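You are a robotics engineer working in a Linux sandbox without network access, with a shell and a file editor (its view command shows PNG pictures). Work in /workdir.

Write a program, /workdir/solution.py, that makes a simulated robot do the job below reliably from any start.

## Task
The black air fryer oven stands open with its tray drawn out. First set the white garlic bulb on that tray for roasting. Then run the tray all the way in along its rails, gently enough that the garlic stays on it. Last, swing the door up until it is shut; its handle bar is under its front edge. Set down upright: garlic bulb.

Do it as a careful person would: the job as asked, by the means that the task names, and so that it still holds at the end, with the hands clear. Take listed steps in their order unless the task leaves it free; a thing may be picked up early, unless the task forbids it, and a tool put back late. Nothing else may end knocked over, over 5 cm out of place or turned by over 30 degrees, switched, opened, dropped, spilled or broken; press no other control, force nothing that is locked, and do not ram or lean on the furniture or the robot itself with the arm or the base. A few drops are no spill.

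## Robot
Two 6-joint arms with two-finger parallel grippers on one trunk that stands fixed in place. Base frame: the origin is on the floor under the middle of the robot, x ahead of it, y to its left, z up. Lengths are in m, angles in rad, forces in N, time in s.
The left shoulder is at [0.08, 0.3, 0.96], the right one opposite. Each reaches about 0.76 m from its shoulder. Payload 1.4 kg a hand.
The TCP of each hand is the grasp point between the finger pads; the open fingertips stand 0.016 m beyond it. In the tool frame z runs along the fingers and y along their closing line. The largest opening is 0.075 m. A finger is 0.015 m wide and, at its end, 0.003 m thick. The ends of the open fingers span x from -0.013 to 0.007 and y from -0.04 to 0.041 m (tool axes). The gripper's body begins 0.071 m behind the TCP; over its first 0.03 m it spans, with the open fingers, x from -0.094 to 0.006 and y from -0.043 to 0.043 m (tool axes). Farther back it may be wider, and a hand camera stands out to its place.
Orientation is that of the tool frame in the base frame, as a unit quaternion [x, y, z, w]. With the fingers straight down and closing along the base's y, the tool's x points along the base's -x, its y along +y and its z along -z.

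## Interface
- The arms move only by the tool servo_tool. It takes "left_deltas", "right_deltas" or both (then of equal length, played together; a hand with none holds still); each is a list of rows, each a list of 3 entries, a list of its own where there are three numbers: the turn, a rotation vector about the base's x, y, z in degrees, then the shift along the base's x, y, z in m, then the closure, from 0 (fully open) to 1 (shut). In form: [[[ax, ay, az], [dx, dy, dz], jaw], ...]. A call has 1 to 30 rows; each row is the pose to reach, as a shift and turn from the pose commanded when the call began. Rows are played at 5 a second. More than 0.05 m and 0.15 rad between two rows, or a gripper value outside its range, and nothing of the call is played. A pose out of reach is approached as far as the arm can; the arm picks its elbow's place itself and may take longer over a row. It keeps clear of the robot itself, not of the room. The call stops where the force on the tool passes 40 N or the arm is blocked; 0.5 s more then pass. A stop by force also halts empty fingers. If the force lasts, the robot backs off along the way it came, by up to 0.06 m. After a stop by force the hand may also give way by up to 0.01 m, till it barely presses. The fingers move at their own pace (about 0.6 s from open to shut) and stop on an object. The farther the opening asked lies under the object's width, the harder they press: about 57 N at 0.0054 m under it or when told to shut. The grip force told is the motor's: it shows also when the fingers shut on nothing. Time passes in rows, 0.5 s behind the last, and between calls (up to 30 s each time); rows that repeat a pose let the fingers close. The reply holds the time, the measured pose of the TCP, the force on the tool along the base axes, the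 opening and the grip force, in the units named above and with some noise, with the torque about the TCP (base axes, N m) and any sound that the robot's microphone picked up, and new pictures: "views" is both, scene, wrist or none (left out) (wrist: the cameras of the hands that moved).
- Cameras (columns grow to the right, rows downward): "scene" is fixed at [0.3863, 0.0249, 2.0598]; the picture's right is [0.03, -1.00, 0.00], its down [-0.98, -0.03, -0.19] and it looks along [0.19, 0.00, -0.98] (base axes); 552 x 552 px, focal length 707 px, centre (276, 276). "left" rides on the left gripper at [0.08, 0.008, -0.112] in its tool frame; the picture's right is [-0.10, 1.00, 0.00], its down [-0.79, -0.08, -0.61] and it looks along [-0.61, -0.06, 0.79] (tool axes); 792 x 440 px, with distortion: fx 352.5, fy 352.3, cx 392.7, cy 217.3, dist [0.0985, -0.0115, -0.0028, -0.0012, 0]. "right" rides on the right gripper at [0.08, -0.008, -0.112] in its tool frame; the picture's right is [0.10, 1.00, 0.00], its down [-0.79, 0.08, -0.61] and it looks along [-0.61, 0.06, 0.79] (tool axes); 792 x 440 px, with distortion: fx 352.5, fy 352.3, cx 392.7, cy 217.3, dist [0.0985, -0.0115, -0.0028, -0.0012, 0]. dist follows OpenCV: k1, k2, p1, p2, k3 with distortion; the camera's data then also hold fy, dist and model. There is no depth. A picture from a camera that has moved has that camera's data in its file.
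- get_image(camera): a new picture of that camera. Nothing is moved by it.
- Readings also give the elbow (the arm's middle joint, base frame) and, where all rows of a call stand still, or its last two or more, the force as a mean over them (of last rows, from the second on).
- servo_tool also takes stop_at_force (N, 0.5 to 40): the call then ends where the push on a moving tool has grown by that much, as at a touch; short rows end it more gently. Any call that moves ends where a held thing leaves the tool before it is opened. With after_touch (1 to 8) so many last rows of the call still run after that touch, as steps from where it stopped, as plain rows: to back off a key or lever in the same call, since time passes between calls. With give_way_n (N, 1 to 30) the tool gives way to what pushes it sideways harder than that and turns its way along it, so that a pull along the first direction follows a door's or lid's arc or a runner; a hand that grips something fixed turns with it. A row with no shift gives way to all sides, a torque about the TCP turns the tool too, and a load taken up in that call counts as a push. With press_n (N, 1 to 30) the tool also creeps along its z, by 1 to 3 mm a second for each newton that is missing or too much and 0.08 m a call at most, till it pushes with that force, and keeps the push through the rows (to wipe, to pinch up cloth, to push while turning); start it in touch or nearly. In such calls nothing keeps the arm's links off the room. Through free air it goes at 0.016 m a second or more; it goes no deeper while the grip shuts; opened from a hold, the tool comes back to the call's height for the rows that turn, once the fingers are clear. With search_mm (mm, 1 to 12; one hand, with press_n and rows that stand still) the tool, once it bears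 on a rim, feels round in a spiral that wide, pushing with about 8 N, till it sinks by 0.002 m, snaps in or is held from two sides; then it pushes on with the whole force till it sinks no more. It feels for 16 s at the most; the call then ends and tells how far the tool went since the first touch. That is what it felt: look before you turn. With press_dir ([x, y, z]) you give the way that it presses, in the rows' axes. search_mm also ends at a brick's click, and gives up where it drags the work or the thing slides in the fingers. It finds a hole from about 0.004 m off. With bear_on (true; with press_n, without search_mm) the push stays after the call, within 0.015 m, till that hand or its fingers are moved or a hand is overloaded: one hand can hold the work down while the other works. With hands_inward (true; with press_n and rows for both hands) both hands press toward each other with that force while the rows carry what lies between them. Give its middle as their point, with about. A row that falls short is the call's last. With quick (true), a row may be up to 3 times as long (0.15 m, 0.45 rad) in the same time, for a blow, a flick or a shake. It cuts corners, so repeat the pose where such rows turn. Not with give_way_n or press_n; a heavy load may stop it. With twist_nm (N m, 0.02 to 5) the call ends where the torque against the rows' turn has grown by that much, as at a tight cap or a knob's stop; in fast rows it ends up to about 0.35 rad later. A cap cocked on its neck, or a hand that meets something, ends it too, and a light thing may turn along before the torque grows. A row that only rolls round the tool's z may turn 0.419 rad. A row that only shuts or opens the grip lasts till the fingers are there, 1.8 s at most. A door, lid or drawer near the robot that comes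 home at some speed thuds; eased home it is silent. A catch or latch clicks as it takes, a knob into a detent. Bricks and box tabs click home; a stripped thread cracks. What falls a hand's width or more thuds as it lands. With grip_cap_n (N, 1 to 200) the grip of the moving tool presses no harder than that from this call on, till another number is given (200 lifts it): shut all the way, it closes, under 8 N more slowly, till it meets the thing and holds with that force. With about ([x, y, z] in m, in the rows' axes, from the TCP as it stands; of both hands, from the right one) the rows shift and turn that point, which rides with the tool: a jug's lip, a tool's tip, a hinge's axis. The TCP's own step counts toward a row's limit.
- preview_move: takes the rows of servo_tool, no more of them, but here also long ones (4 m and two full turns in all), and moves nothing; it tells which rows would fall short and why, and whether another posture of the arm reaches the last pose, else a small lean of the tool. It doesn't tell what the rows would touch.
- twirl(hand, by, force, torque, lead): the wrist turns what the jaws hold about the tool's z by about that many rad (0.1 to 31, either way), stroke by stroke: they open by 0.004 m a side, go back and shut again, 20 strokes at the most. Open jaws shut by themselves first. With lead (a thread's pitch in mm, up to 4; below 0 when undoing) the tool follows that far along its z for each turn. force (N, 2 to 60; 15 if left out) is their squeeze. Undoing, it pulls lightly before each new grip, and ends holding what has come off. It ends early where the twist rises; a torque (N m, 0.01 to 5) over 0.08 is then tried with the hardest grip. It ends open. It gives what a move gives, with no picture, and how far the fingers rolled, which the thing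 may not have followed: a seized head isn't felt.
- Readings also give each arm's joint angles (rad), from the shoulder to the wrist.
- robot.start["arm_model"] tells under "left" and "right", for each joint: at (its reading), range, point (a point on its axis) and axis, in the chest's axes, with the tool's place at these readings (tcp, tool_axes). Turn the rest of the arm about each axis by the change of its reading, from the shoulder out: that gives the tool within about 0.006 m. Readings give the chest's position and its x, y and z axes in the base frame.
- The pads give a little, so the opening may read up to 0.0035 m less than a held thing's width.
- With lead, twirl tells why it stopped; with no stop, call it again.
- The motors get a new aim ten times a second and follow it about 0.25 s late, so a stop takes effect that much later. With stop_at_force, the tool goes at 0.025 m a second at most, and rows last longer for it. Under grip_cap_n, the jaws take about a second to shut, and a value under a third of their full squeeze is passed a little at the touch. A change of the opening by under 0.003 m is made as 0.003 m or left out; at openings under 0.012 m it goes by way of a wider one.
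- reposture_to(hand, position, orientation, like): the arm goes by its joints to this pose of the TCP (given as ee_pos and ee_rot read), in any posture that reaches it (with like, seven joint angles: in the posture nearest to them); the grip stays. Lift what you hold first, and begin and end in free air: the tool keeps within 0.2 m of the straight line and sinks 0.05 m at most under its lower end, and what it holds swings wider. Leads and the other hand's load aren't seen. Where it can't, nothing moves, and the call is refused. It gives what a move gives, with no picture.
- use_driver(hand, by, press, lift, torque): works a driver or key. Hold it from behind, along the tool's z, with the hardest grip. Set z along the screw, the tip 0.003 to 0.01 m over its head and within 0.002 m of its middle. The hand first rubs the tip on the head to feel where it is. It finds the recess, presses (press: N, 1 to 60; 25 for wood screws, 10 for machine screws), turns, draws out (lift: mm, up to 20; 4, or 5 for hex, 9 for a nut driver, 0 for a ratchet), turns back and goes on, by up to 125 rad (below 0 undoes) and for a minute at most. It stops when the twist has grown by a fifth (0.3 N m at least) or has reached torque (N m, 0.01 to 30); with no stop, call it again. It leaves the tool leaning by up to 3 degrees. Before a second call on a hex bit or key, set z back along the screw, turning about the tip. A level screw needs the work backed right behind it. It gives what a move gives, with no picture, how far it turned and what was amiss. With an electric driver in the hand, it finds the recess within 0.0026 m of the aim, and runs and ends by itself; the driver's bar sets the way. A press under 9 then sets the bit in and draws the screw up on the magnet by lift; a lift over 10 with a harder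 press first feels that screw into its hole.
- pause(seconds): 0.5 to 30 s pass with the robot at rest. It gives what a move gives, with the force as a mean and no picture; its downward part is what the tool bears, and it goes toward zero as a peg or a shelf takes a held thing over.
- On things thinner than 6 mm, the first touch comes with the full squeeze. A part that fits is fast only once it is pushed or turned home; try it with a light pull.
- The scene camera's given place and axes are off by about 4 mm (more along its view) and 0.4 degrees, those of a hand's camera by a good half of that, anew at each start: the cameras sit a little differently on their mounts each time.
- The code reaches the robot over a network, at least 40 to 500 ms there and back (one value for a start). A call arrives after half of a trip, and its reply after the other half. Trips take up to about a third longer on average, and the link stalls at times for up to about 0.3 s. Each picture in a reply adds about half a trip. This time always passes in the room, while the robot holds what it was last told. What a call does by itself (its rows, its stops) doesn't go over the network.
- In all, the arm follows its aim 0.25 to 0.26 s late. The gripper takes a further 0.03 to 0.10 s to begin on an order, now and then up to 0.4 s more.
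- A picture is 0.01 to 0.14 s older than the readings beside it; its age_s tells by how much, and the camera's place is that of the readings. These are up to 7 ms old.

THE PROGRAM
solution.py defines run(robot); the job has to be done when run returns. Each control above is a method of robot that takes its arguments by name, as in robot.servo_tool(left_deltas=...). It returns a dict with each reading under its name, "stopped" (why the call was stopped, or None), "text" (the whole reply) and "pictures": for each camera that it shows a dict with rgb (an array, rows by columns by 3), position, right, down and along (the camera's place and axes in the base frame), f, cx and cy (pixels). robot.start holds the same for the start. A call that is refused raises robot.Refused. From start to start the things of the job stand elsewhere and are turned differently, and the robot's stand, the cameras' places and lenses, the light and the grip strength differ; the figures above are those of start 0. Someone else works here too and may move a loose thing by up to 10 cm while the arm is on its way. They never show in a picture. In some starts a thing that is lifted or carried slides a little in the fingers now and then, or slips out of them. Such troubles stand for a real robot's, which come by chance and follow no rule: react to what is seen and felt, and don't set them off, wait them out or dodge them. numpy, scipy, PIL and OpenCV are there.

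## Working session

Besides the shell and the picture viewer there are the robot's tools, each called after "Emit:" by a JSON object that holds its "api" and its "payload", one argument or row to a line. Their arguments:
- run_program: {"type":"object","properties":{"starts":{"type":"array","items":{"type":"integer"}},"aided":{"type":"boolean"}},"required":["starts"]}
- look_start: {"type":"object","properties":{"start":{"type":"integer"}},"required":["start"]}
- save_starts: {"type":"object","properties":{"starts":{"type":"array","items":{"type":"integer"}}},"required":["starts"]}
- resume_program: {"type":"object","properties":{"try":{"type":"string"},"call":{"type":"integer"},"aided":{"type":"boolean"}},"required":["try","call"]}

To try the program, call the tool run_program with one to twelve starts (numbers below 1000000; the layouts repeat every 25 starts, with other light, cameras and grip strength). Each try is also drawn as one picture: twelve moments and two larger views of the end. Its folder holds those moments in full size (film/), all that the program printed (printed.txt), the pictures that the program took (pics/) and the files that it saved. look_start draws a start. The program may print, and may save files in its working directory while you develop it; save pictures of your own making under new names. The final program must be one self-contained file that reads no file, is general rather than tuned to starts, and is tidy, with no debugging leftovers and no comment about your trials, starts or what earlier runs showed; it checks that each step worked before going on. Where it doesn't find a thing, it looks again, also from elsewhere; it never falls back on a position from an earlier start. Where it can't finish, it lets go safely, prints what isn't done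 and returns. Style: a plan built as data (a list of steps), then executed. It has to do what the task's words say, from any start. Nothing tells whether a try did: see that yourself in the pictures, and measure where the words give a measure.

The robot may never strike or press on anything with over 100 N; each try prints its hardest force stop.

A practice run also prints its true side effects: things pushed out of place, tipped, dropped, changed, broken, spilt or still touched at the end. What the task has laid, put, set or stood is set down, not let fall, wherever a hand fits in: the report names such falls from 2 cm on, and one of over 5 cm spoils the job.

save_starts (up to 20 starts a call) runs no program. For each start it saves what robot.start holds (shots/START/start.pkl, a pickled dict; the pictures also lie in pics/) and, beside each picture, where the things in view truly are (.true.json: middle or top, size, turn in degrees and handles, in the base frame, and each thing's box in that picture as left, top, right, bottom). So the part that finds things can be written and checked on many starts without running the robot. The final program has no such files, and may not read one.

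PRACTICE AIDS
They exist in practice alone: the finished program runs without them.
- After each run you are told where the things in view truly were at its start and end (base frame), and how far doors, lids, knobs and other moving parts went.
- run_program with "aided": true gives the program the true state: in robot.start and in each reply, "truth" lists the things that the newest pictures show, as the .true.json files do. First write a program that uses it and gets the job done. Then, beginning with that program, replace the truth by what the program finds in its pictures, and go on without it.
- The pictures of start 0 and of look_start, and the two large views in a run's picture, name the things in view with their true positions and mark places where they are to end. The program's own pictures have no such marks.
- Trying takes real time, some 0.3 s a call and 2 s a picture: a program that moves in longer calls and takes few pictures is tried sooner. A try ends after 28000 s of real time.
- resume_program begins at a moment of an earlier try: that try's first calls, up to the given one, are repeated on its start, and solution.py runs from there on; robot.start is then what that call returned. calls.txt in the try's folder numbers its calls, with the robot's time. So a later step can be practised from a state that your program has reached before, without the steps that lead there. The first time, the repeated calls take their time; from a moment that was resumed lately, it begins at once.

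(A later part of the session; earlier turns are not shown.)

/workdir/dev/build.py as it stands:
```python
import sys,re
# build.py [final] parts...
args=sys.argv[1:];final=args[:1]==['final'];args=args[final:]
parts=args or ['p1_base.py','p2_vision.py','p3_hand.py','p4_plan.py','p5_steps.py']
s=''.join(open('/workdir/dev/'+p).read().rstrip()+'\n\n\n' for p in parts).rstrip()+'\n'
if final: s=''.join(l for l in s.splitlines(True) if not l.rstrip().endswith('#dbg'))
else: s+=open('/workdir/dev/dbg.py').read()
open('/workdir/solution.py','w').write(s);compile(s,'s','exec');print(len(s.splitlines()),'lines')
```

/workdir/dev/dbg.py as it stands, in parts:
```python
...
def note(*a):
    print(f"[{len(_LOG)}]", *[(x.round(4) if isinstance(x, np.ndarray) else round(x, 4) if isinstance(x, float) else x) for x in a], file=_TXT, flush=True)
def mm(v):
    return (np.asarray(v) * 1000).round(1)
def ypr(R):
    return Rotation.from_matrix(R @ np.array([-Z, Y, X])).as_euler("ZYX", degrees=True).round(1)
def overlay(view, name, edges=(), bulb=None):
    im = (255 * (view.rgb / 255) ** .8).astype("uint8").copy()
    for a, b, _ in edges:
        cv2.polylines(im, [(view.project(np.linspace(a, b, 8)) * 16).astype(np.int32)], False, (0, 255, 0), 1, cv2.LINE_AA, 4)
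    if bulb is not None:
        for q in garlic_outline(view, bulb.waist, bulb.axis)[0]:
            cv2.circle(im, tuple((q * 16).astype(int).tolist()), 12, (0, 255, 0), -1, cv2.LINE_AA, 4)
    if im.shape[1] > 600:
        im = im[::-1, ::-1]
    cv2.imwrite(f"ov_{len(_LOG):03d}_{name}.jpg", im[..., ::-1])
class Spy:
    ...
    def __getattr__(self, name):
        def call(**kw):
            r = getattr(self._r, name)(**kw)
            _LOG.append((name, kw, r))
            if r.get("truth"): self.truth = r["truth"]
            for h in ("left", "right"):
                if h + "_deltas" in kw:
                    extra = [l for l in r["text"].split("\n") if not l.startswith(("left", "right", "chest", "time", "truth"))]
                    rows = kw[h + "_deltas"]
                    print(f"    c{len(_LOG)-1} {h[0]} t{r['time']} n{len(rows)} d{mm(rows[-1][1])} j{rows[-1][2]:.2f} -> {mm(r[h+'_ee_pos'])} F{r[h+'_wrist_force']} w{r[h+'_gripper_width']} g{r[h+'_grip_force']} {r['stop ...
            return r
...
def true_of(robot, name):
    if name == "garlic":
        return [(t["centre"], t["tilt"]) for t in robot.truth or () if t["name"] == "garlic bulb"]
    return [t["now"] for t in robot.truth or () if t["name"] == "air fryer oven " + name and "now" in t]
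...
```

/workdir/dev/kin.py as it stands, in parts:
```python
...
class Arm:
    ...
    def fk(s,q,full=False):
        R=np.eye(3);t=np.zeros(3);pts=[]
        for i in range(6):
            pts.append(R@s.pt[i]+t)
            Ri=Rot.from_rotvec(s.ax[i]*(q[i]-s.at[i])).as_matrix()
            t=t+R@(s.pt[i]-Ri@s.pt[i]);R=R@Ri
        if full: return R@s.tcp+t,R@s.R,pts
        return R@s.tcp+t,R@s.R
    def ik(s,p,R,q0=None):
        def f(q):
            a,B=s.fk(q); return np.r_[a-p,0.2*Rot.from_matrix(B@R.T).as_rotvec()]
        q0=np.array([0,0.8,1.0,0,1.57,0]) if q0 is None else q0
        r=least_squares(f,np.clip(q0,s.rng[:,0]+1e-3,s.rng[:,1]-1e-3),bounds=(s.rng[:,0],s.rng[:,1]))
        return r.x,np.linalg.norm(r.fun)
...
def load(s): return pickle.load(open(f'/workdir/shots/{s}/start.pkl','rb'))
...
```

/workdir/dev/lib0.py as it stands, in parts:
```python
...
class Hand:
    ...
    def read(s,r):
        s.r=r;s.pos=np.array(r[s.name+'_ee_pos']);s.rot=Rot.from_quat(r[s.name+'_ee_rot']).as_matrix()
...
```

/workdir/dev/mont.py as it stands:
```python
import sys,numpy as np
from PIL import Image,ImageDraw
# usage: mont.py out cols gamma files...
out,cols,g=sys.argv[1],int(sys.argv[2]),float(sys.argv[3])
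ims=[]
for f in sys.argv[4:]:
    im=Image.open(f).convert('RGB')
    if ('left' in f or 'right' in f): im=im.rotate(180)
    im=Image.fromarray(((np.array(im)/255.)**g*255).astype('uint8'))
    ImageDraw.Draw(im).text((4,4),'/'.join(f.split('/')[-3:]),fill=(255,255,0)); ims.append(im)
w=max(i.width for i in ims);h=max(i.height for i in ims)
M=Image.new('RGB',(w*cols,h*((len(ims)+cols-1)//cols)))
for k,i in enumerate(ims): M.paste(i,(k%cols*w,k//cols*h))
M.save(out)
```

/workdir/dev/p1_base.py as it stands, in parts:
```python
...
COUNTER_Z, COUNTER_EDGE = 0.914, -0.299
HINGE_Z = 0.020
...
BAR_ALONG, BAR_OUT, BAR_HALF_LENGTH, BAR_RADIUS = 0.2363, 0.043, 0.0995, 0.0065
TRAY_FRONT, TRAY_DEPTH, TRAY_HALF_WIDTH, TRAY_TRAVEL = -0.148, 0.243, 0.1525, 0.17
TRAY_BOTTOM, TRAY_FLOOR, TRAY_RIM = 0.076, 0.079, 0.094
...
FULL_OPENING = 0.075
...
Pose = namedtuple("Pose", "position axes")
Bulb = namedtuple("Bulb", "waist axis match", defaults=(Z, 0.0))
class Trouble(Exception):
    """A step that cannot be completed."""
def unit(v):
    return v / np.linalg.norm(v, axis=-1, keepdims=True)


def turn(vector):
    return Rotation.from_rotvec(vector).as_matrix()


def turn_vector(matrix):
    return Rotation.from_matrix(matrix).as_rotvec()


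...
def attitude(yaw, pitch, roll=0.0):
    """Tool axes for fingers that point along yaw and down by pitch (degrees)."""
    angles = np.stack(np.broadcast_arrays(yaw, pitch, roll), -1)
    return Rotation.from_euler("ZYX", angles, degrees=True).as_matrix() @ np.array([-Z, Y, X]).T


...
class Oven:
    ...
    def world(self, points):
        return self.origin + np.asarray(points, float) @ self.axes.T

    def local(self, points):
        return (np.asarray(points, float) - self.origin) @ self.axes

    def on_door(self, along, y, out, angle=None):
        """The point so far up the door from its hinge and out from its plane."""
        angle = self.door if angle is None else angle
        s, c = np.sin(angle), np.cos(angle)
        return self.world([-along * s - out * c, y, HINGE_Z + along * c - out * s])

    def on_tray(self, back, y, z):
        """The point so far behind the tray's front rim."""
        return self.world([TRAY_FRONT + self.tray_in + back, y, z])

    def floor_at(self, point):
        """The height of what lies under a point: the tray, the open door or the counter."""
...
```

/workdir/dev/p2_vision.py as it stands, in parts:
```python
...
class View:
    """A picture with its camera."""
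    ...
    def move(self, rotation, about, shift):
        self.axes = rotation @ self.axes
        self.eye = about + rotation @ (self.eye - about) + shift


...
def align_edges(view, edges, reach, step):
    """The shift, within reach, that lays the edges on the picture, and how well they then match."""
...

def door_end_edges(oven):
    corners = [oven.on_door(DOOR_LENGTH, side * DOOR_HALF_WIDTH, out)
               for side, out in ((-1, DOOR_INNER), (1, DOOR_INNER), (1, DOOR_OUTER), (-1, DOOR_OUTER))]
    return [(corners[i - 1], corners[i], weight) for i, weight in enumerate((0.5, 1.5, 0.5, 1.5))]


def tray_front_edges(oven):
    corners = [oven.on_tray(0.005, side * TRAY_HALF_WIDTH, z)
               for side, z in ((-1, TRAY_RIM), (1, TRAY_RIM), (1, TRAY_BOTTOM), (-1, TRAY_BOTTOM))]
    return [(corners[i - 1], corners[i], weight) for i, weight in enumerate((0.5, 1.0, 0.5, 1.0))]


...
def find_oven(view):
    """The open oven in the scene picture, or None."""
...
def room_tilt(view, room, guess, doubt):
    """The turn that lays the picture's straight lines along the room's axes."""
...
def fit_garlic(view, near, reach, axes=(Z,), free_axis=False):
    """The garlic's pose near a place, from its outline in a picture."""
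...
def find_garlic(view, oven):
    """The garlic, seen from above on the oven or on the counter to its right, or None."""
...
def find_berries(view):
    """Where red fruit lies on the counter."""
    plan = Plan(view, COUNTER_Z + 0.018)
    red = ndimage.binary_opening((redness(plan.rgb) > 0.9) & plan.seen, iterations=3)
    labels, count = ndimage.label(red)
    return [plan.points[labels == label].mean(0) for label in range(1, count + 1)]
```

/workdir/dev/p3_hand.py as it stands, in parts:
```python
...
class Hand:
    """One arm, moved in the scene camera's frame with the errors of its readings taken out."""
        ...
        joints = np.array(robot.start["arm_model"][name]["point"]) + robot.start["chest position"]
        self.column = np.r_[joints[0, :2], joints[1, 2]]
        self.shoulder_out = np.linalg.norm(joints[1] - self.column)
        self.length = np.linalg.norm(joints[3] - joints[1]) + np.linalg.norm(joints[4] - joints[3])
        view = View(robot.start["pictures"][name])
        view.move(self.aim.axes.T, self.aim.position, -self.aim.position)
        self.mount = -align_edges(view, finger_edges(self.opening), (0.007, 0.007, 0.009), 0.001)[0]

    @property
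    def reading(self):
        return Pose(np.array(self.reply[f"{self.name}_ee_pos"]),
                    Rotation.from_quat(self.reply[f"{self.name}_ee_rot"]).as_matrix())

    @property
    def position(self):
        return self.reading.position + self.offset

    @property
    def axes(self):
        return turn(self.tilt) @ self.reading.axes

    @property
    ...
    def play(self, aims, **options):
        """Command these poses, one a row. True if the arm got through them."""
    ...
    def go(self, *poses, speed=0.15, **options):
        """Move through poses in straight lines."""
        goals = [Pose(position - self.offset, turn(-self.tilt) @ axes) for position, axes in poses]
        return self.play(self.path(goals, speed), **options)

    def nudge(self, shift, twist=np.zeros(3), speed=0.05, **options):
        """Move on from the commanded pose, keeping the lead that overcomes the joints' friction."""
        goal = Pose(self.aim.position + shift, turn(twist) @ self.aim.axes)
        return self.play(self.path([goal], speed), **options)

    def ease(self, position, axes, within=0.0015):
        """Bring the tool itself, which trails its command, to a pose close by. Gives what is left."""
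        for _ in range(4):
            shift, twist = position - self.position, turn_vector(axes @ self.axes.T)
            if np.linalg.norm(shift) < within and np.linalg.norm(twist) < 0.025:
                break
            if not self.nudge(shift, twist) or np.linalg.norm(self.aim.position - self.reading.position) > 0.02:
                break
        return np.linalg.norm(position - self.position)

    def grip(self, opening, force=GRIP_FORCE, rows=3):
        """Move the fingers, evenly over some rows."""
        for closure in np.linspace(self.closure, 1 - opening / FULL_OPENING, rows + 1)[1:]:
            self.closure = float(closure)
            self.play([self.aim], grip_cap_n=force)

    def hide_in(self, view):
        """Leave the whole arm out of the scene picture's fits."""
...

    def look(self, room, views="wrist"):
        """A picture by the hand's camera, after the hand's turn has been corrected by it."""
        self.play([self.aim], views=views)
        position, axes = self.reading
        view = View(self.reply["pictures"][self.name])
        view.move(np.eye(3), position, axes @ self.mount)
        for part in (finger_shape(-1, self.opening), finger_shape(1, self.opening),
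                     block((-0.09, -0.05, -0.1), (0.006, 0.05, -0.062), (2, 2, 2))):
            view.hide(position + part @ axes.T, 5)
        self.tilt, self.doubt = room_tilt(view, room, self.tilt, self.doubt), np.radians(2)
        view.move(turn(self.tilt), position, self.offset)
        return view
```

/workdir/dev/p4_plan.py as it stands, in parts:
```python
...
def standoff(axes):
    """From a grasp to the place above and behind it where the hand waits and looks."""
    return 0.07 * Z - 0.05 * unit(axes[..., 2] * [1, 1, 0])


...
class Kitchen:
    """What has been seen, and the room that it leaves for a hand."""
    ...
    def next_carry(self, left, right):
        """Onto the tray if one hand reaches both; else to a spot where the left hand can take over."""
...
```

View /tmp/m.png

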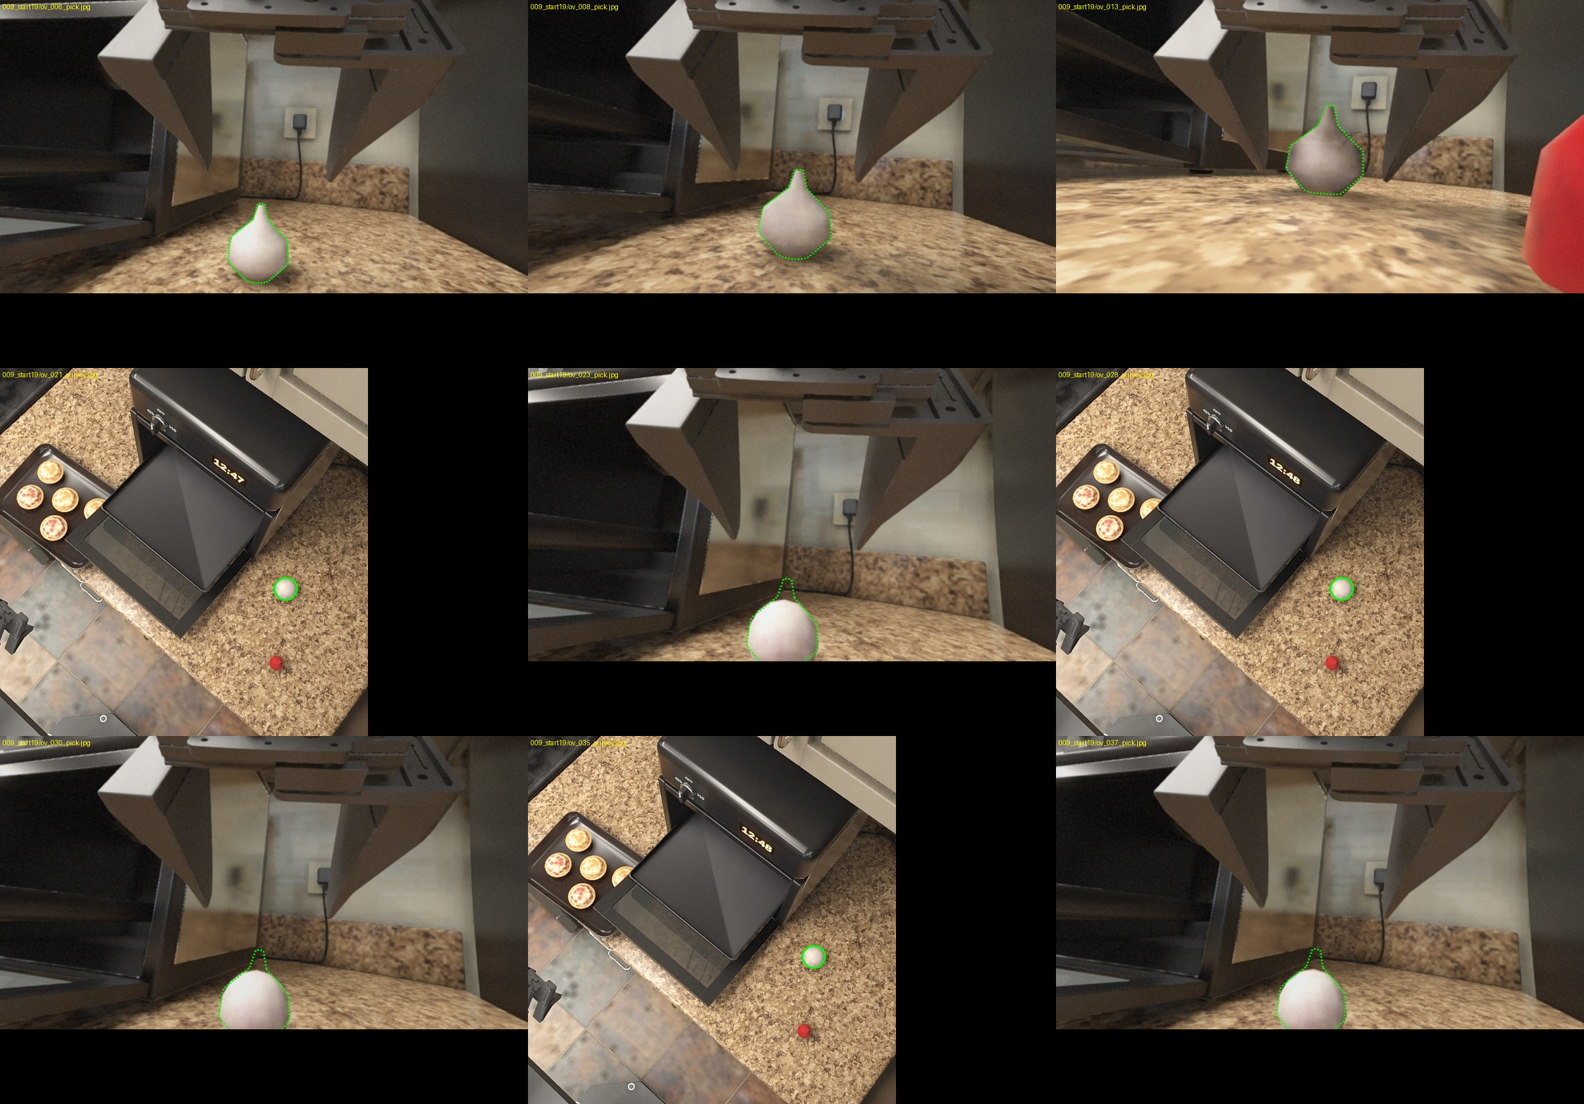

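```bash
cd /workdir/dev && cat > lg3.py <<'E'
from kin import *
import sys
L=pickle.load(open(f'/workdir/runs/{sys.argv[1]}/log.pkl','rb'));h=sys.argv[2]
a=Arm(L[0][2]['arm_model'][h])
def rd(r): return np.array(r[h+'_ee_pos']),Rot.from_quat(r[h+'_ee_rot']).as_matrix()
p,R=rd(L[0][2]);qo=qao=np.zeros(6)
for i,(n,kw,r) in enumerate(L):
    if h+'_deltas' in kw:
        row=kw[h+'_deltas'][-1];p=p+row[1];R=Rot.from_rotvec(row[0],degrees=True).as_matrix()@R
        q=np.array(r[h+'_joint angles'])[[0,1,3,4,5,6]]
        p0,R0=a.fk(q);pr,Rr=rd(r)
        qa,e=a.ik(p+p0-pr,R@Rr.T@R0,q)
        if int(sys.argv[3])<=i<=int(sys.argv[4]):
            f=lambda v:' '.join(f'{x*1000:5.0f}' for x in v)
            print(i,f"{r['time']:.1f}",'daim',f(qa-qao),'| dq',f(q-qo),'| lag',f(qa-q),'|',f(p-pr),'| q3',q[2])
        qo,qao=q,qa
        if r['stopped']: p,R=rd(r)
E
python3 lg3.py 009_start19 right 4 14; echo; python3 lg3.py 009_start0 right 4 26;echo; python3 lg3.py 009_start0 left 33 61; cd ../runs; python3 ../dev/mont.py /tmp/m.png 2 1 009_start0/ov_013* 009_start0/ov_019* 009_start0/ov_053* 009_start0/ov_057* 009_start13/ov_*held* 009_start13/ov_*left*
```

```text
4 14.3 daim   169  1336 -1310  -252    33    -7 | dq   172  1319 -1299  -266    50     3 | lag     6    18   -14    11    -3    -1 |     0     4    -7 | q3 0.876
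5 15.1 daim     0     0     0     0     0     0 | dq     0     0     0     0     0     0 | lag     6    18   -14    11    -3    -1 |     0     4    -7 | q3 0.876
6 16.9 daim     9   169  -153   -52    20   -17 | dq    10   178  -173   -31    11   -14 | lag     5     9     6   -10     6    -4 |     0     2    -7 | q3 0.703
7 17.7 daim     0     4    -7     4     3     0 | dq     0     4    -5    -2     2     0 | lag     5     9     5    -4     8    -4 |    -0     2    -7 | q3 0.698
8 19.3 daim   -12   196  -253    54   -22   -18 | dq    -4   180  -215    33    -2   -12 | lag    -3    24   -33    18   -12   -10 |     1    -0    -5 | q3 0.483
9 20.1 daim    -7    22   -52    29   -18    -6 | dq    -5    14   -45    19   -23   -11 | lag    -6    32   -40    28    -7    -5 |     1    -3   -10 | q3 0.438
10 21.0 daim    -2    -5    20    -2     5     4 | dq    -5    14   -10    21    -1     2 | lag    -3    13   -10     5    -1    -3 |     1    -2    -5 | q3 0.428
11 21.8 daim     3   -21    35   -27     8     3 | dq     0     7     5   -10     1     2 | lag    -0   -15    20   -12     6    -2 |     0    -1     4 | q3 0.433
12 22.6 daim     1     0    -2     1    -1     0 | dq     0    -2     3    -2    -1     0 | lag     0   -13    15    -9     6    -1 |     0    -1     4 | q3 0.436
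13 23.8 daim    10    94  -211    91    55    27 | dq     5    80  -165    94    38    10 | lag     6     2   -31   -12    23    15 |     6     2    15 | q3 0.271
14 26.2 daim    -0     0     0     1    -1     1 | dq     0   -50    75   -54    -2     4 | lag     6    52  -106    43    24    12 |     4     2     3 | q3 0.346

4 13.8 daim     2  1202 -1175    45  -565  -574 | dq     4  1184 -1145    23  -557  -569 | lag     2    21   -27    18    -4    -5 |     1     2    -3 | q3 1.023
5 15.0 daim    -0    -0    -1    -0    -0     0 | dq     0     0    -2     0     0     0 | lag     2    21   -26    18    -4    -5 |     1     2    -3 | q3 1.021
6 17.6 daim    58   132   -55   -68    36    42 | dq    59   139   -72   -44    28    34 | lag     2    14    -9    -7     4     3 |     3     1    -4 | q3 0.949
7 18.8 daim     2    -0    -0     1    -0    -0 | dq     2     0     0     0     0     0 | lag     1    14    -9    -6     4     3 |     3     1    -4 | q3 0.949
8 21.0 daim    25    87   -25   -85    27    29 | dq    21    91   -27   -83    19    28 | lag     6    10    -7    -8    12     4 |     2     2    -2 | q3 0.922
9 22.2 daim     5    -5     5    -4     7     0 | dq     5     0     1   -11    12     0 | lag     6     5    -3    -1     7     4 |     0     3    -2 | q3 0.923
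10 23.4 daim    -0    -4     2     7    -3     2 | dq     2    -2     2     0     2     4 | lag     3     3    -4     6     2     2 |    -1     2    -1 | q3 0.925
11 24.5 daim    -2    -2     0     8    -5    -2 | dq     0     0     2     0     0     0 | lag     1     1    -5    14    -3    -0 |    -2     1    -0 | q3 0.927
12 25.7 daim    -0     0    -0     0     0     0 | dq     0     0     0     0     0     0 | lag     1     1    -6    14    -3    -0 |    -2     1    -0 | q3 0.927
13 27.2 daim    -5   -25    43   -31    -7    24 | dq    -4    -3    24   -12    -5    16 | lag     0   -20    13    -4    -5     8 |    -2     1     7 | q3 0.951
14 28.4 daim    -3   -19    16   -18    -2     9 | dq     0   -14    14   -11     0    10 | lag    -2   -26    16   -11    -7     6 |    -1    -0    11 | q3 0.965
15 29.6 daim    -1    -6     4    -9    -2    -1 | dq     0   -11     9   -10     0     0 | lag    -3   -21    11   -10    -9     5 |     0    -0    10 | q3 0.974
16 32.8 daim     0    -2     3     0     1    -1 | dq    -2    -7     9     0    -2     0 | lag    -1   -16     5   -10    -6     4 |     1     1     9 | q3 0.983
17 36.0 daim   161  -425   636  -278   457   435 | dq   154  -429   645  -279   440   435 | lag     6   -12    -4    -9    12     5 |     2     2     9 | q3 1.628
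18 37.1 daim     0    -0     2     0    -0     0 | dq     0     0     2     0     0     0 | lag     6   -12    -4    -9    12     5 |     2     2     9 | q3 1.63
19 39.0 daim     9    59   -54   -23    16   -10 | dq    11    37   -43   -18    21    -2 | lag     4    10   -14   -14     7    -4 |     5     3     3 | q3 1.587
20 40.3 daim    -2    20   -10    -6    -3    -5 | dq     0    17    -7   -10     0    -5 | lag     1    13   -18    -9     4    -4 |     6     2     2 | q3 1.58
21 42.0 daim     0    12    30   -43    -1    -0 | dq     0    12     5   -33     0     0 | lag     1    13     8   -20     3    -4 |     1     1    -7 | q3 1.585
22 43.4 daim    -0     3    12   -17    -0    -1 | dq     0     5    12   -16     0     0 | lag     1    11     8   -21     3    -5 |     2     0    -6 | q3 1.597
23 44.8 daim     1     4     9   -12     3     1 | dq     0     0     9   -21     0     0 | lag     2    16     8   -11     5    -4 |    -0    -0    -9 | q3 1.606
24 46.1 daim     1    -7   -18    25     0     0 | dq     0     0    -2     2     0     0 | lag     2     9    -8    11     5    -4 |    -0    -0    -3 | q3 1.604
25 47.6 daim    -3     1     0     0    -3    -1 | dq    -2     0     2    -2     0     0 | lag     1    10   -10    14     2    -5 |    -0     0    -3 | q3 1.606
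26 48.9 daim     1    -0     0    -0     0     0 | dq     0     0     0     0     0     0 | lag     2    10   -10    14     2    -5 |    -1     0    -3 | q3 1.606

33 66.7 daim    -0    -1     3    -4    -1    -1 | dq     0     0     3     0     0    -1 | lag     5    11     5    -4    -4    -3 |    -2    -3    -8 | q3 1.136
34 68.8 daim     2    68    50  -162   -31   -13 | dq     4    63    51  -155   -31   -14 | lag     3    16     4   -10    -4    -2 |    -1    -3    -9 | q3 1.187
35 70.0 daim     0    -1     0     1     0     0 | dq     0     0     0     0     0     0 | lag     4    15     4    -9    -4    -2 |    -1    -3    -9 | q3 1.187
36 72.3 daim    -2   140  -112   -25    -2    -3 | dq    -2   142   -96   -30    -4    -2 | lag     3    12   -12    -4    -2    -2 |     0    -4    -2 | q3 1.091
37 73.6 daim    -1    -6    -9     0     2    -0 | dq     2    -2   -21    -1     0    -3 | lag     1     8     1    -3     0     0 |    -0    -1    -5 | q3 1.07
38 74.7 daim    -3    -6    16    -2     3     4 | dq    -4     0     9    -2     0     1 | lag     2     2     7    -3     3     3 |    -1    -0    -4 | q3 1.079
39 75.8 daim    -1     2    -2     2    -0    -0 | dq     0     2     0     0     0     0 | lag     1     2     6    -1     3     3 |    -1     0    -4 | q3 1.079
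40 77.4 daim    -0    -1     2    -2    -1    -1 | dq     0     0     0     0     0     0 | lag     1     1     8    -3     2     2 |    -1     0    -4 | q3 1.079
41 79.0 daim     0     1    -2     1     0     0 | dq     0     0     0     0     0     0 | lag     1     2     7    -2     2     2 |    -1     0    -4 | q3 1.079
42 80.6 daim     1  -136    98    40     0     0 | dq     0  -124   103    24    -1     0 | lag     2   -11     1    14     3     3 |    -3     1     3 | q3 1.182
43 85.1 daim  -631 -1299   982   510    26    63 | dq  -624 -1309   980   519    33    67 | lag    -4    -0     3     5    -3    -2 |    -1     1    -2 | q3 2.162
45 94.0 daim   630  1170  -926  -446   -25   -64 | dq   623  1160  -933  -433   -19   -60 | lag     3     9    10    -8    -9    -5 |    -2    -2    -9 | q3 1.229
46 95.2 daim     0    -1     1    -2    -1    -0 | dq     0     0     0     0    -2     0 | lag     3     9    11   -10    -9    -6 |    -2    -2    -8 | q3 1.229
47 97.7 daim     2   130   -38   -83   -11    -8 | dq     0   124   -14   -87   -16    -7 | lag     5    15   -13    -6    -4    -7 |     1    -5    -2 | q3 1.215
48 98.8 daim     1     3   -11    -4     6    -4 | dq     1     9   -33     3     2    -5 | lag     5     8     9   -13    -0    -6 |    -1    -3    -7 | q3 1.182
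49 100.0 daim     1     1    -3     4    -2    -0 | dq     2     0     0     0     0     0 | lag     4     9     5    -8    -2    -6 |    -1    -2    -6 | q3 1.182
50 102.3 daim    -2   136  -110   -12    -1     2 | dq     0   131   -95   -23     0    -5 | lag     2    14   -10     3    -2     0 |    -0    -2    -5 | q3 1.087
51 103.5 daim    -3     2    -8     7    -0     6 | dq    -2     0    -5     2     0     3 | lag     1    16   -13     8    -2     3 |     0    -1    -5 | q3 1.082
52 104.6 daim     2     0     0    -0    -0     0 | dq     2     0     0     0     0     0 | lag     1    16   -13     7    -2     3 |     0    -1    -6 | q3 1.082
53 106.1 daim    -3     7    -7     0     4     5 | dq    -2     9   -10     0     2     7 | lag    -0    13   -10     7     0     1 |     0    -0    -5 | q3 1.072
54 109.2 daim     1    -1    -1    -1    -0    -1 | dq     2     5   -13    12     0     2 | lag    -1     8     1    -5    -0    -1 |     1     0    -4 | q3 1.059
55 115.3 daim  -491  -122  -206   325   -23    13 | dq  -489  -124  -192   323   -21     9 | lag    -3    10   -13    -3    -2     3 |     3     1     0 | q3 0.867
56 116.5 daim     0     0    -2     1     0     0 | dq     0     0     0     0     0     0 | lag    -3    10   -14    -2    -2     3 |     3     1     0 | q3 0.867
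57 118.4 daim     6    81   -79   -14    26   -18 | dq     2    82   -85    -7    14    -9 | lag     1    10    -8   -10    10    -6 |     3     1    -1 | q3 0.782
58 119.9 daim    -2   -16    76   -60    -4    -0 | dq    -2    -2    52   -76     0     0 | lag     1    -4    15     6     6    -7 |    -3     1    -5 | q3 0.834
59 121.4 daim     0    -5    27   -21    -0    -1 | dq     0    -7    23   -23     0    -2 | lag     1    -2    20     9     6    -6 |    -4     1    -9 | q3 0.857
60 122.7 daim    -0     4   -35    28     1     1 | dq     0    -2    -4    12     0     0 | lag     1     5   -11    24     7    -5 |    -2     1    -3 | q3 0.853
61 123.9 daim     0     0     0     0     0     0 | dq     0     0     0     0     0     0 | lag     1     5   -11    24     7    -5 |    -2     1    -3 | q3 0.853
```

View /tmp/m.png

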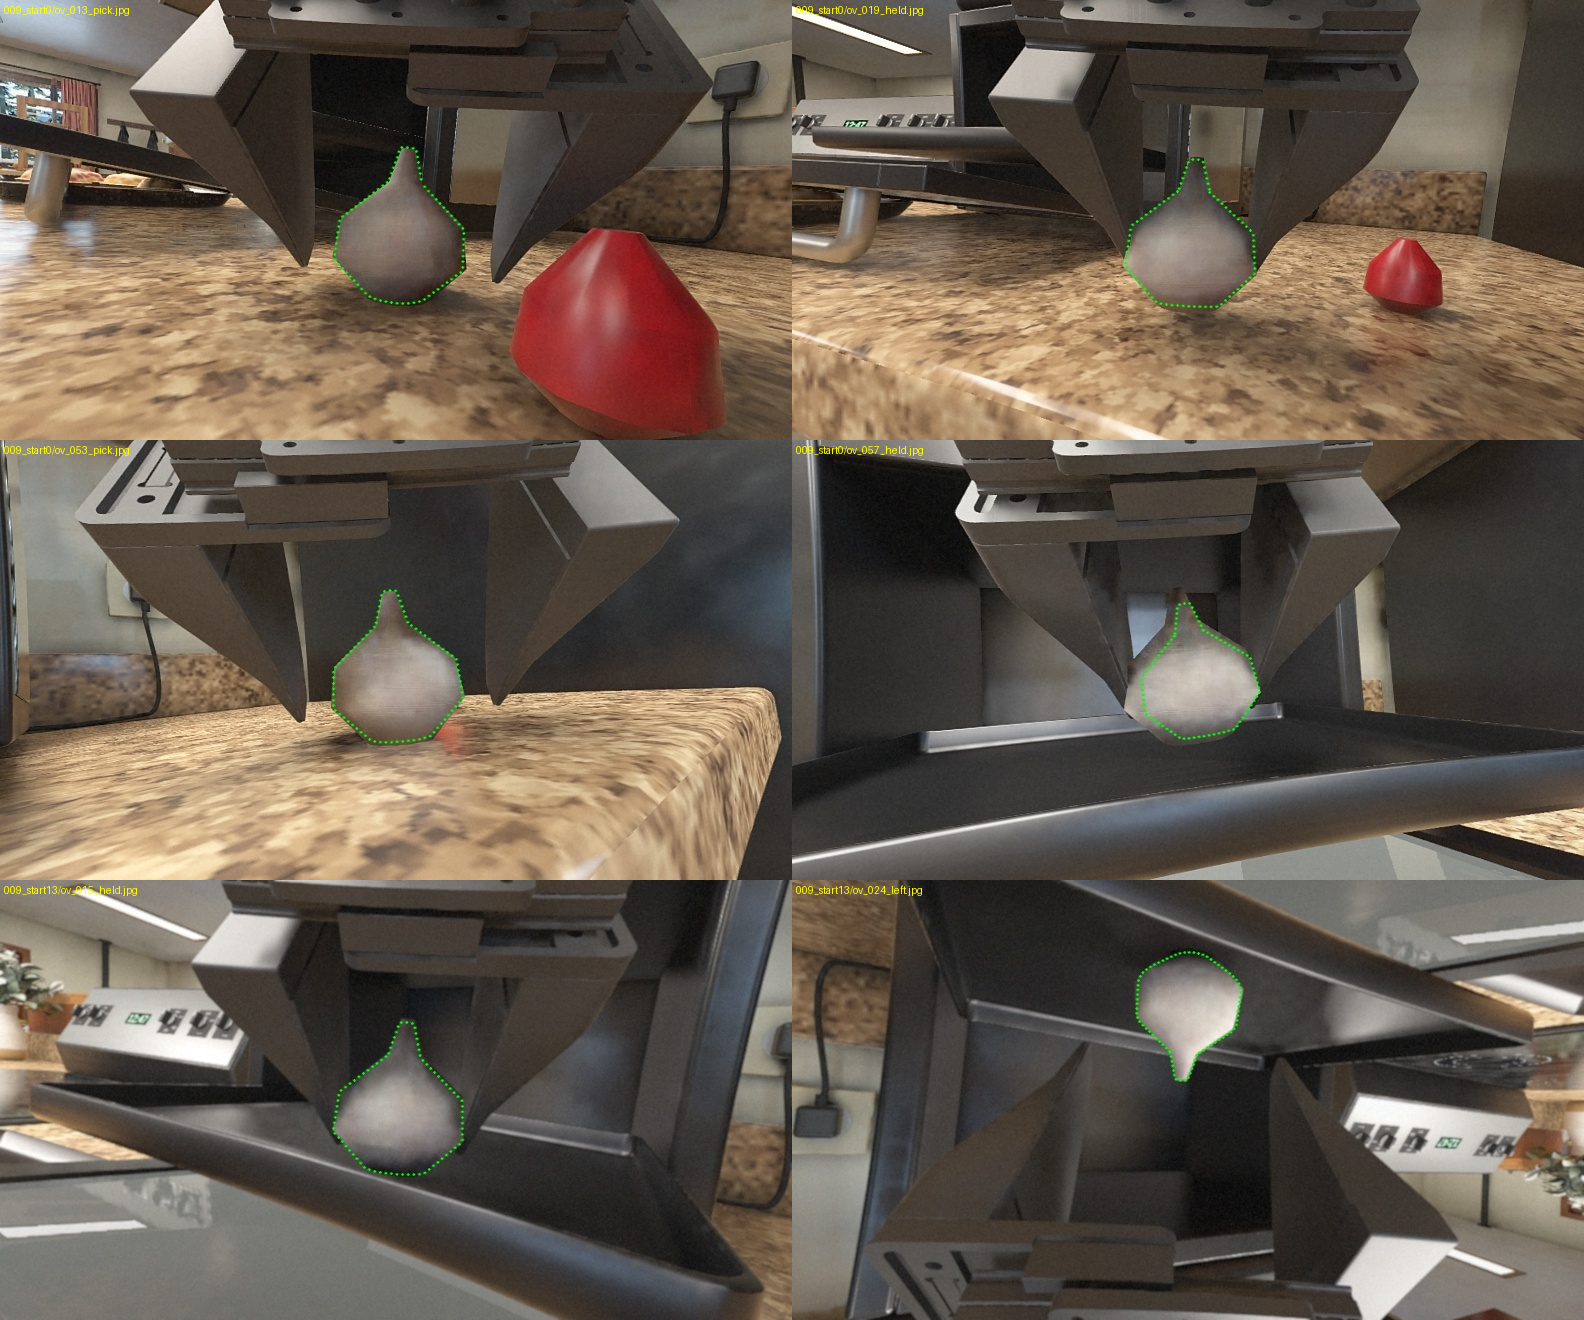

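```bash
cd /workdir/dev && python3 - <<'E'
p='p3_hand.py';s=open(p).read()
a=s.index("    def ease(");b=s.index("    def grip(")
s=s[:a]+'''    def ease(self, position, axes, within=0.003):
        """Bring the tool itself, which trails its command, to a pose close by.

        It closes in from one side, since the joints stick when they have to turn back.
        """
        for _ in range(4):
            shift, twist = position - self.position, turn_vector(axes @ self.axes.T)
            distance = np.linalg.norm(shift)
            if distance < within or np.linalg.norm(self.lag) > 0.02:
                break
            if distance > 0.015:
                self.nudge(shift * (1 - 0.007 / distance), twist)
            else:
                self.nudge(shift, twist * (np.linalg.norm(twist) > 0.06))

'''+s[b:]
s=s.replace('''    @property
    def opening(self):''','''    @property
    def lag(self):
        return self.aim.position - self.reading.position

    @property
    def opening(self):''')
s=s.replace('''    def look(self, room, views="wrist"):
        """A picture by the hand's camera, after the hand's turn has been corrected by it."""
        self.play([self.aim], views=views)''','''    def look(self, room=None):
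        """A picture by the hand's camera. Given the room's axes, it corrects the hand's turn."""
        self.play([self.aim], views="wrist")''')
s=s.replace('''        self.tilt, self.doubt = room_tilt(view, room, self.tilt, self.doubt), np.radians(2)
''','''        if room is not None:
            self.tilt, self.doubt = room_tilt(view, room, self.tilt, self.doubt), np.radians(2)
''')
open(p,'w').write(s)
p='dbg.py';s=open(p).read()
s=s.replace('''            r = getattr(self._r, name)(**kw)
''','''            r = getattr(self._r, name)(**kw)
            if "heard" in r["text"]: print("  HEARD", [l for l in r["text"].split("\\n") if "heard" in l], file=_TXT)
''')
s=s.replace("round(x, 4) if isinstance(x, float) else x","round(float(x), 3) if isinstance(x, float) else x")
s=s.replace('''"time", "truth"))]''','''"time", "truth", "stop"))]''').replace("{r['stopped'] or ''}","{(r['stopped'] or '')[:90]}")
s=s.replace('''ov_{len(_LOG):03d}_{name}.jpg''','''ov_{len(_LOG)-1:03d}_{name}.jpg''').replace('''f"[{len(_LOG)}]"''','''f"[{len(_LOG)-1}]"''')
open(p,'w').write(s)
E
cat > p5_steps.py <<'E'
# ---------------------------------------------------------------- the job

GOOD_OUTLINE, GOOD_EDGES = 0.33, 0.4
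FINGERTIP = 0.016 * Z

# The door's swing: its angle, the hand's yaw and pitch (degrees), and how far the
# command leads the soft wrist to bear the door's weight (m). First the hand turns
# with the bar; then it lets the bar pivot in a light grip and comes level.
DOOR_LIFT = [(81, 0, 25, 0.04), (73, 0, 32, 0.045), (65, 0, 39, 0.045), (57, 0, 46, 0.045), (52, 0, 50, 0.045)]
DOOR_CLOSE = [(54, 0, 35, 0.025), (54, 0, 20, 0.025), (54, -3, 8, 0.03), (46, -6, 6, 0.05), (38, -9, 4, 0.045),
              (30, -12, 2, 0.035), (22, -15, 0, 0.025), (14, -15, 0, 0.015), (6, -15, 0, 0.005), (2, -15, 0, 0)]


def require(condition, complaint):
    if not condition:
        raise Trouble(complaint)


class Job:
    def __init__(self, robot):
        self.robot = robot
        self.left, self.right = Hand(robot, "left"), Hand(robot, "right")
        self.kitchen = Kitchen()

    @property
    def oven(self):
        return self.kitchen.oven

    # ---- moving and looking

    def travel(self, hand, goal, margin=0.03):
        way = self.kitchen.way(hand, Pose(hand.position, hand.axes), goal, margin)
        return hand.go(*way[1:], speed=0.2)

    def rest(self, hand):
        goal = Pose(np.array([0.33, 0.93 * hand.column[1], 1.03]), attitude(0, 45))
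        if np.linalg.norm(hand.position - goal.position) > 0.04:
            self.travel(hand, goal, 0.02) if self.kitchen.garlic else hand.go(goal)

    def scene(self):
        self.right.play([self.right.aim], views="scene")
        view = View(self.right.reply["pictures"]["scene"])
        for hand in (self.left, self.right):
            hand.hide_in(view)
        return view

    def sight(self, hand, parts, reach):
        """Correct where the hand is taken to be by the edges of these parts of the oven."""
        view = hand.look(self.oven.axes)
        edges = [edge for part in parts for edge in part(self.oven, view.eye)]
        shift, match = align_edges(view, edges, (reach,) * 3, reach / 8)
        view.move(np.eye(3), view.eye, -shift)
        overlay(view, 'sight', edges); note('sight', 'tilt', np.degrees(hand.tilt).round(1), 'off', mm(hand.offset - shift), 'shift', mm(shift), match)  #dbg
        require(match > GOOD_EDGES, "the oven's edges are not where they were expected")
        hand.offset = hand.offset - shift
        return view

    def survey(self):
        for hand in (self.left, self.right):
            self.rest(hand)
        view = self.scene()
        self.kitchen.oven = self.oven or find_oven(view)
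        require(self.oven, "the oven is not in sight")
        garlic = find_garlic(view, self.oven)
        overlay(view, 'survey', (), garlic); note('survey', garlic and mm(self.oven.local(garlic.waist)), garlic and garlic.match, true_of(self.robot, 'garlic'))  #dbg
        require(garlic, "the garlic is not in sight")
        self.kitchen.garlic, self.kitchen.berries = garlic, find_berries(view)

    # ---- the garlic

    def pick(self, carry):
        hand, garlic = carry.hand, self.kitchen.garlic
        grasp, back = garlic.waist - carry.axes @ carry.hold, standoff(carry.axes)
        require(self.travel(hand, Pose(grasp + back, carry.axes)), "the way to the garlic is blocked")
        for reach, next_part in ((0.028, 0.45), (0.01, 0.0), (0.006, 0.0)):
            view = hand.look(self.oven.axes if reach > 0.02 else None)
            seen = fit_garlic(view, garlic.waist, reach)
            miss = seen.waist - garlic.waist
            overlay(view, 'pick', (), seen); note('pick', hand.name, 'tilt', np.degrees(hand.tilt).round(1), 'miss', mm(miss), 'off', mm(hand.offset - miss), seen.match, ypr(hand.axes), true_of(self.robot, 'garlic'))  #dbg
            require(seen.match > GOOD_OUTLINE - 0.1 * (reach < 0.01) and np.linalg.norm(miss) < reach + 0.005, "the garlic is not where it was")
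            if reach < 0.01:
                sight = unit(garlic.waist - view.eye)
                miss -= 0.7 * (miss @ sight) * sight
            hand.offset = hand.offset - miss
            hand.ease(grasp + next_part * back, carry.axes, 0.0035 + 0.012 * next_part)
        note('grasp', mm((garlic.waist - hand.position) @ hand.axes))  #dbg
        hand.grip(0, rows=1)
        held = Bulb((garlic.waist - hand.position) @ hand.axes * [1, 0, 1], garlic.axis @ hand.axes)
        note('gripped', mm(held.waist), hand.opening)  #dbg
        self.in_hand(hand, held)  #dbg
        require(0.036 < hand.opening < 0.06 and np.linalg.norm(held.waist - carry.hold) < 0.007,
                "the fingers have no good hold of the garlic")
        return held

    def in_hand(self, hand, expected):
        """How the garlic lies in the hand, in tool axes."""
        view = hand.look()
        seen = fit_garlic(view, hand.position + hand.axes @ expected.waist, 0.006, [hand.axes @ expected.axis])
        held = Bulb((seen.waist - hand.position) @ hand.axes, seen.axis @ hand.axes, seen.match)
        overlay(view, 'held', (), seen); note('held', mm(held.waist), held.match, hand.opening, true_of(self.robot, 'garlic'), mm(hand.position), ypr(hand.axes))  #dbg
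        return held

    def set_down(self, carry, held):
        hand = carry.hand
        _, goal = self.kitchen.set_down(hand, held, carry.spots)
        lifted = Pose(hand.position + 0.3 * standoff(hand.axes), hand.axes)
        above = Pose(goal.position + 0.3 * standoff(goal.axes), goal.axes)
        way = self.kitchen.way(hand, lifted, above, 0.018, held)
        require(hand.go(lifted, *way, above, speed=0.15) and hand.opening > 0.03, "the garlic slipped from the fingers")
        self.in_hand(hand, held)
        hand.nudge(goal.position + 0.002 * Z - hand.position, speed=0.04)
        for step in range(7):
            height = hand.position[2]
            hand.nudge(-0.004 * Z)
            note('down', mm(hand.position - goal.position), mm(hand.lag), hand.opening)  #dbg
            if step and height - hand.position[2] < 0.001:
                break
        self.in_hand(hand, held)  #dbg
        hand.nudge(hand.lag * [0, 0, -0.6])
        hand.grip(FULL_OPENING)
        self.kitchen.garlic = Bulb(goal.position + goal.axes @ held.waist)
        hand.go((hand.position + 0.7 * standoff(hand.axes), hand.axes), speed=0.08)
        view = hand.look(self.oven.axes)
        seen = fit_garlic(view, self.kitchen.garlic.waist, 0.02, free_axis=True)
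        overlay(view, 'put', (), seen); note('put', mm(seen.waist - self.kitchen.garlic.waist), seen.axis.round(2), seen.match, true_of(self.robot, 'garlic'))  #dbg

    def load_garlic(self):
        for _ in range(3):
            self.survey()
            if self.oven.floor_at(self.kitchen.garlic.waist) > COUNTER_Z + TRAY_BOTTOM:
                return
            carry = self.kitchen.next_carry(self.left, self.right)
            note('carry', carry.hand.name, carry.room, ypr(carry.axes), mm(carry.hold))  #dbg
            require(carry.room > -0.01, "the garlic is out of reach")
            try:
                self.set_down(carry, self.pick(carry))
            except Trouble:
                carry.hand.play([carry.hand.aim], views='both'); note('trouble', true_of(self.robot, 'garlic'))  #dbg
                carry.hand.grip(FULL_OPENING, rows=1)
                carry.hand.nudge(0.5 * standoff(carry.hand.axes), speed=0.1)
                raise
        raise Trouble("the garlic is not on the tray")

    # ---- the tray

    def face_oven(self):
        self.rest(self.left)
        self.left.grip(FULL_OPENING, rows=1)
        self.left.go((self.oven.world([-0.333, 0, 0.106]), attitude(-10, 30)))
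        return self.sight(self.left, (handle_edges, door_end_edges, tray_front_edges), 0.03)

    def run_tray_in(self):
        hand, oven, y = self.left, self.oven, 0.06

        def tip_at(point, yaw, pitch):
            axes = attitude(yaw, pitch, -90)
            return Pose(point - axes @ FINGERTIP, axes)

        def tip_x():
            return oven.local(hand.position + hand.axes @ FINGERTIP)[0]

        self.face_oven()
        hand.grip(0.008, rows=1)
        try:
            hand.go(tip_at(oven.world([-0.285, y, 0.105]), -10, 22), tip_at(oven.on_tray(-0.037, y, 0.094), -10, 22))
            self.sight(hand, (tray_front_edges,), 0.008)
            hand.ease(*tip_at(oven.on_tray(-0.012, y, 0.085), -10, 22), 0.002)
            hand.go(tip_at(oven.world([TRAY_FRONT + TRAY_TRAVEL - 0.012, y, 0.085]), -12, 12), speed=0.05)
            stalls = 0
            for _ in range(12):
                before = tip_x()
                hand.nudge(0.003 * oven.axes @ X)
                stalls = stalls + 1 if tip_x() - before < 0.001 else 0
                note('push', tip_x(), mm(hand.lag))  #dbg
                if stalls >= 2 and hand.lag @ oven.axes @ X > 0.008:
                    break
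            oven.tray_in = min(tip_x() - TRAY_FRONT, TRAY_TRAVEL)
        finally:
            hand.go(tip_at(oven.world([min(tip_x(), -0.085), y, 0.105]), -10, 15), tip_at(oven.world([-0.3, y, 0.105]), -10, 15))
        require(stalls >= 2 and oven.tray_in > TRAY_TRAVEL - 0.014, "the tray is not all the way in")
        oven.tray_in = TRAY_TRAVEL
        hand.grip(FULL_OPENING, rows=1)
        view = hand.look(oven.axes)
        seen = fit_garlic(view, self.kitchen.garlic.waist + TRAY_TRAVEL * oven.axes @ X, 0.025, free_axis=True)
        overlay(view, 'inside', (), seen); note('inside', mm(oven.local(seen.waist)), seen.axis.round(2), seen.match, true_of(self.robot, 'garlic'), true_of(self.robot, 'tray'))  #dbg

    # ---- the door

    def take_bar(self, y):
        """Slide the lower finger along the counter under the handle bar, and grip. Gives the bar in tool axes."""
        hand, oven = self.left, self.oven
        axes, opening = attitude(0, 25, -90), 0.021
        lower_tip = FINGERTIP - np.sign(axes[2, 1]) * (opening / 2 + 0.003) * Y
        hand.go((oven.world([-0.30, y, 0.07]), axes))
        self.sight(hand, (handle_edges, door_end_edges, tray_front_edges), 0.01)
        hand.grip(opening, rows=1)
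        hand.ease(oven.world([-0.268, y, 0.006]) - axes @ lower_tip, axes)
        hand.nudge(-0.014 * Z, speed=0.03)
        for _ in range(8):
            left = -0.229 - oven.local(hand.position + hand.axes @ lower_tip)[0]
            note('in', mm(oven.local(hand.position + hand.axes @ lower_tip)), mm(hand.lag))  #dbg
            if left < 0.0015 or hand.lag @ oven.axes @ X > 0.012:
                break
            hand.nudge((left - 0.008 if left > 0.02 else min(left, 0.004)) * oven.axes @ X, speed=0.03)
        for force in (15, 60):
            hand.grip(0, force, rows=1)
        bar = (oven.on_door(BAR_ALONG, y, BAR_OUT, np.radians(81)) - hand.position) @ hand.axes * [0, 1, 1]
        note('bar', mm(bar), hand.opening)  #dbg
        require(0.009 < hand.opening < 0.017 and bar[2] < 0.008, "the fingers missed the handle bar")
        return bar

    def shut_door(self):
        hand, oven, y = self.left, self.oven, -0.005

        def swing(rows):
            poses = []
            for angle, yaw, pitch, lead in rows:
                position = oven.on_door(BAR_ALONG, y, BAR_OUT, np.radians(angle)) - attitude(yaw, pitch, -90) @ bar
                up = 0.45 * Z - 0.55 * attitude(yaw, pitch)[:, 0]
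                poses.append((position + lead * up, attitude(yaw, pitch - 131 * lead, -90)))
            done = hand.go(*poses, speed=0.07)
            note('swing', done, door_angle(), hand.opening, mm(hand.lag))  #dbg
            return done and hand.opening > 0.009

        def door_angle():
            x, _, z = oven.local(hand.position + hand.axes @ bar)
            return np.degrees(np.arctan2(-x, z - HINGE_Z) - np.arctan2(BAR_OUT, BAR_ALONG))

        try:
            bar = self.take_bar(y)
            require(swing(DOOR_LIFT) and door_angle() < 62, "the door did not rise")
            hand.grip(0, 10, rows=1)
            require(swing(DOOR_CLOSE), "the door did not swing shut")
            caught = False
            for _ in range(10):
                hand.nudge(0.003 * oven.axes @ X)
                note('push', door_angle(), mm(hand.lag))  #dbg
                if caught or hand.lag @ oven.axes @ X > 0.012:
                    break
                caught = "click" in hand.reply["text"]
        finally:
            hand.grip(0.03, rows=1)
            hand.nudge(-0.07 * hand.axes[:, 2])
            hand.grip(FULL_OPENING, rows=1)
        oven.door = 0.0
        self.sight(hand, (handle_edges,), 0.008)
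        note('door', true_of(self.robot, 'door'))  #dbg

    def clear_hands(self):
        self.left.go((np.array([0.33, 0.28, 1.05]), attitude(0, 45)))


Step = namedtuple("Step", "goal action tries")
PLAN = [Step("set the garlic upright on the tray", Job.load_garlic, 4),
        Step("run the tray all the way in", Job.run_tray_in, 1),
        Step("swing the door shut", Job.shut_door, 1),
        Step("take the hands clear", Job.clear_hands, 1)]


def run(robot):
    job = Job(robot)
    for index, step in enumerate(PLAN):
        for _ in range(step.tries):
            try:
                step.action(job)
                break
            except Trouble as trouble:
                print(f"Trying to {step.goal}: {trouble}.")
                note('TROUBLE', trouble)  #dbg
        else:
            print("Not done:", "; ".join(step.goal for step in PLAN[index:]))
            return
    print("Done.")
E
sed -i 's/^def door_end_edges(oven):/def door_end_edges(oven, eye):/; s/^def tray_front_edges(oven):/def tray_front_edges(oven, eye):/' p2_vision.py; python3 build.py
```

```text
1046 lines
```

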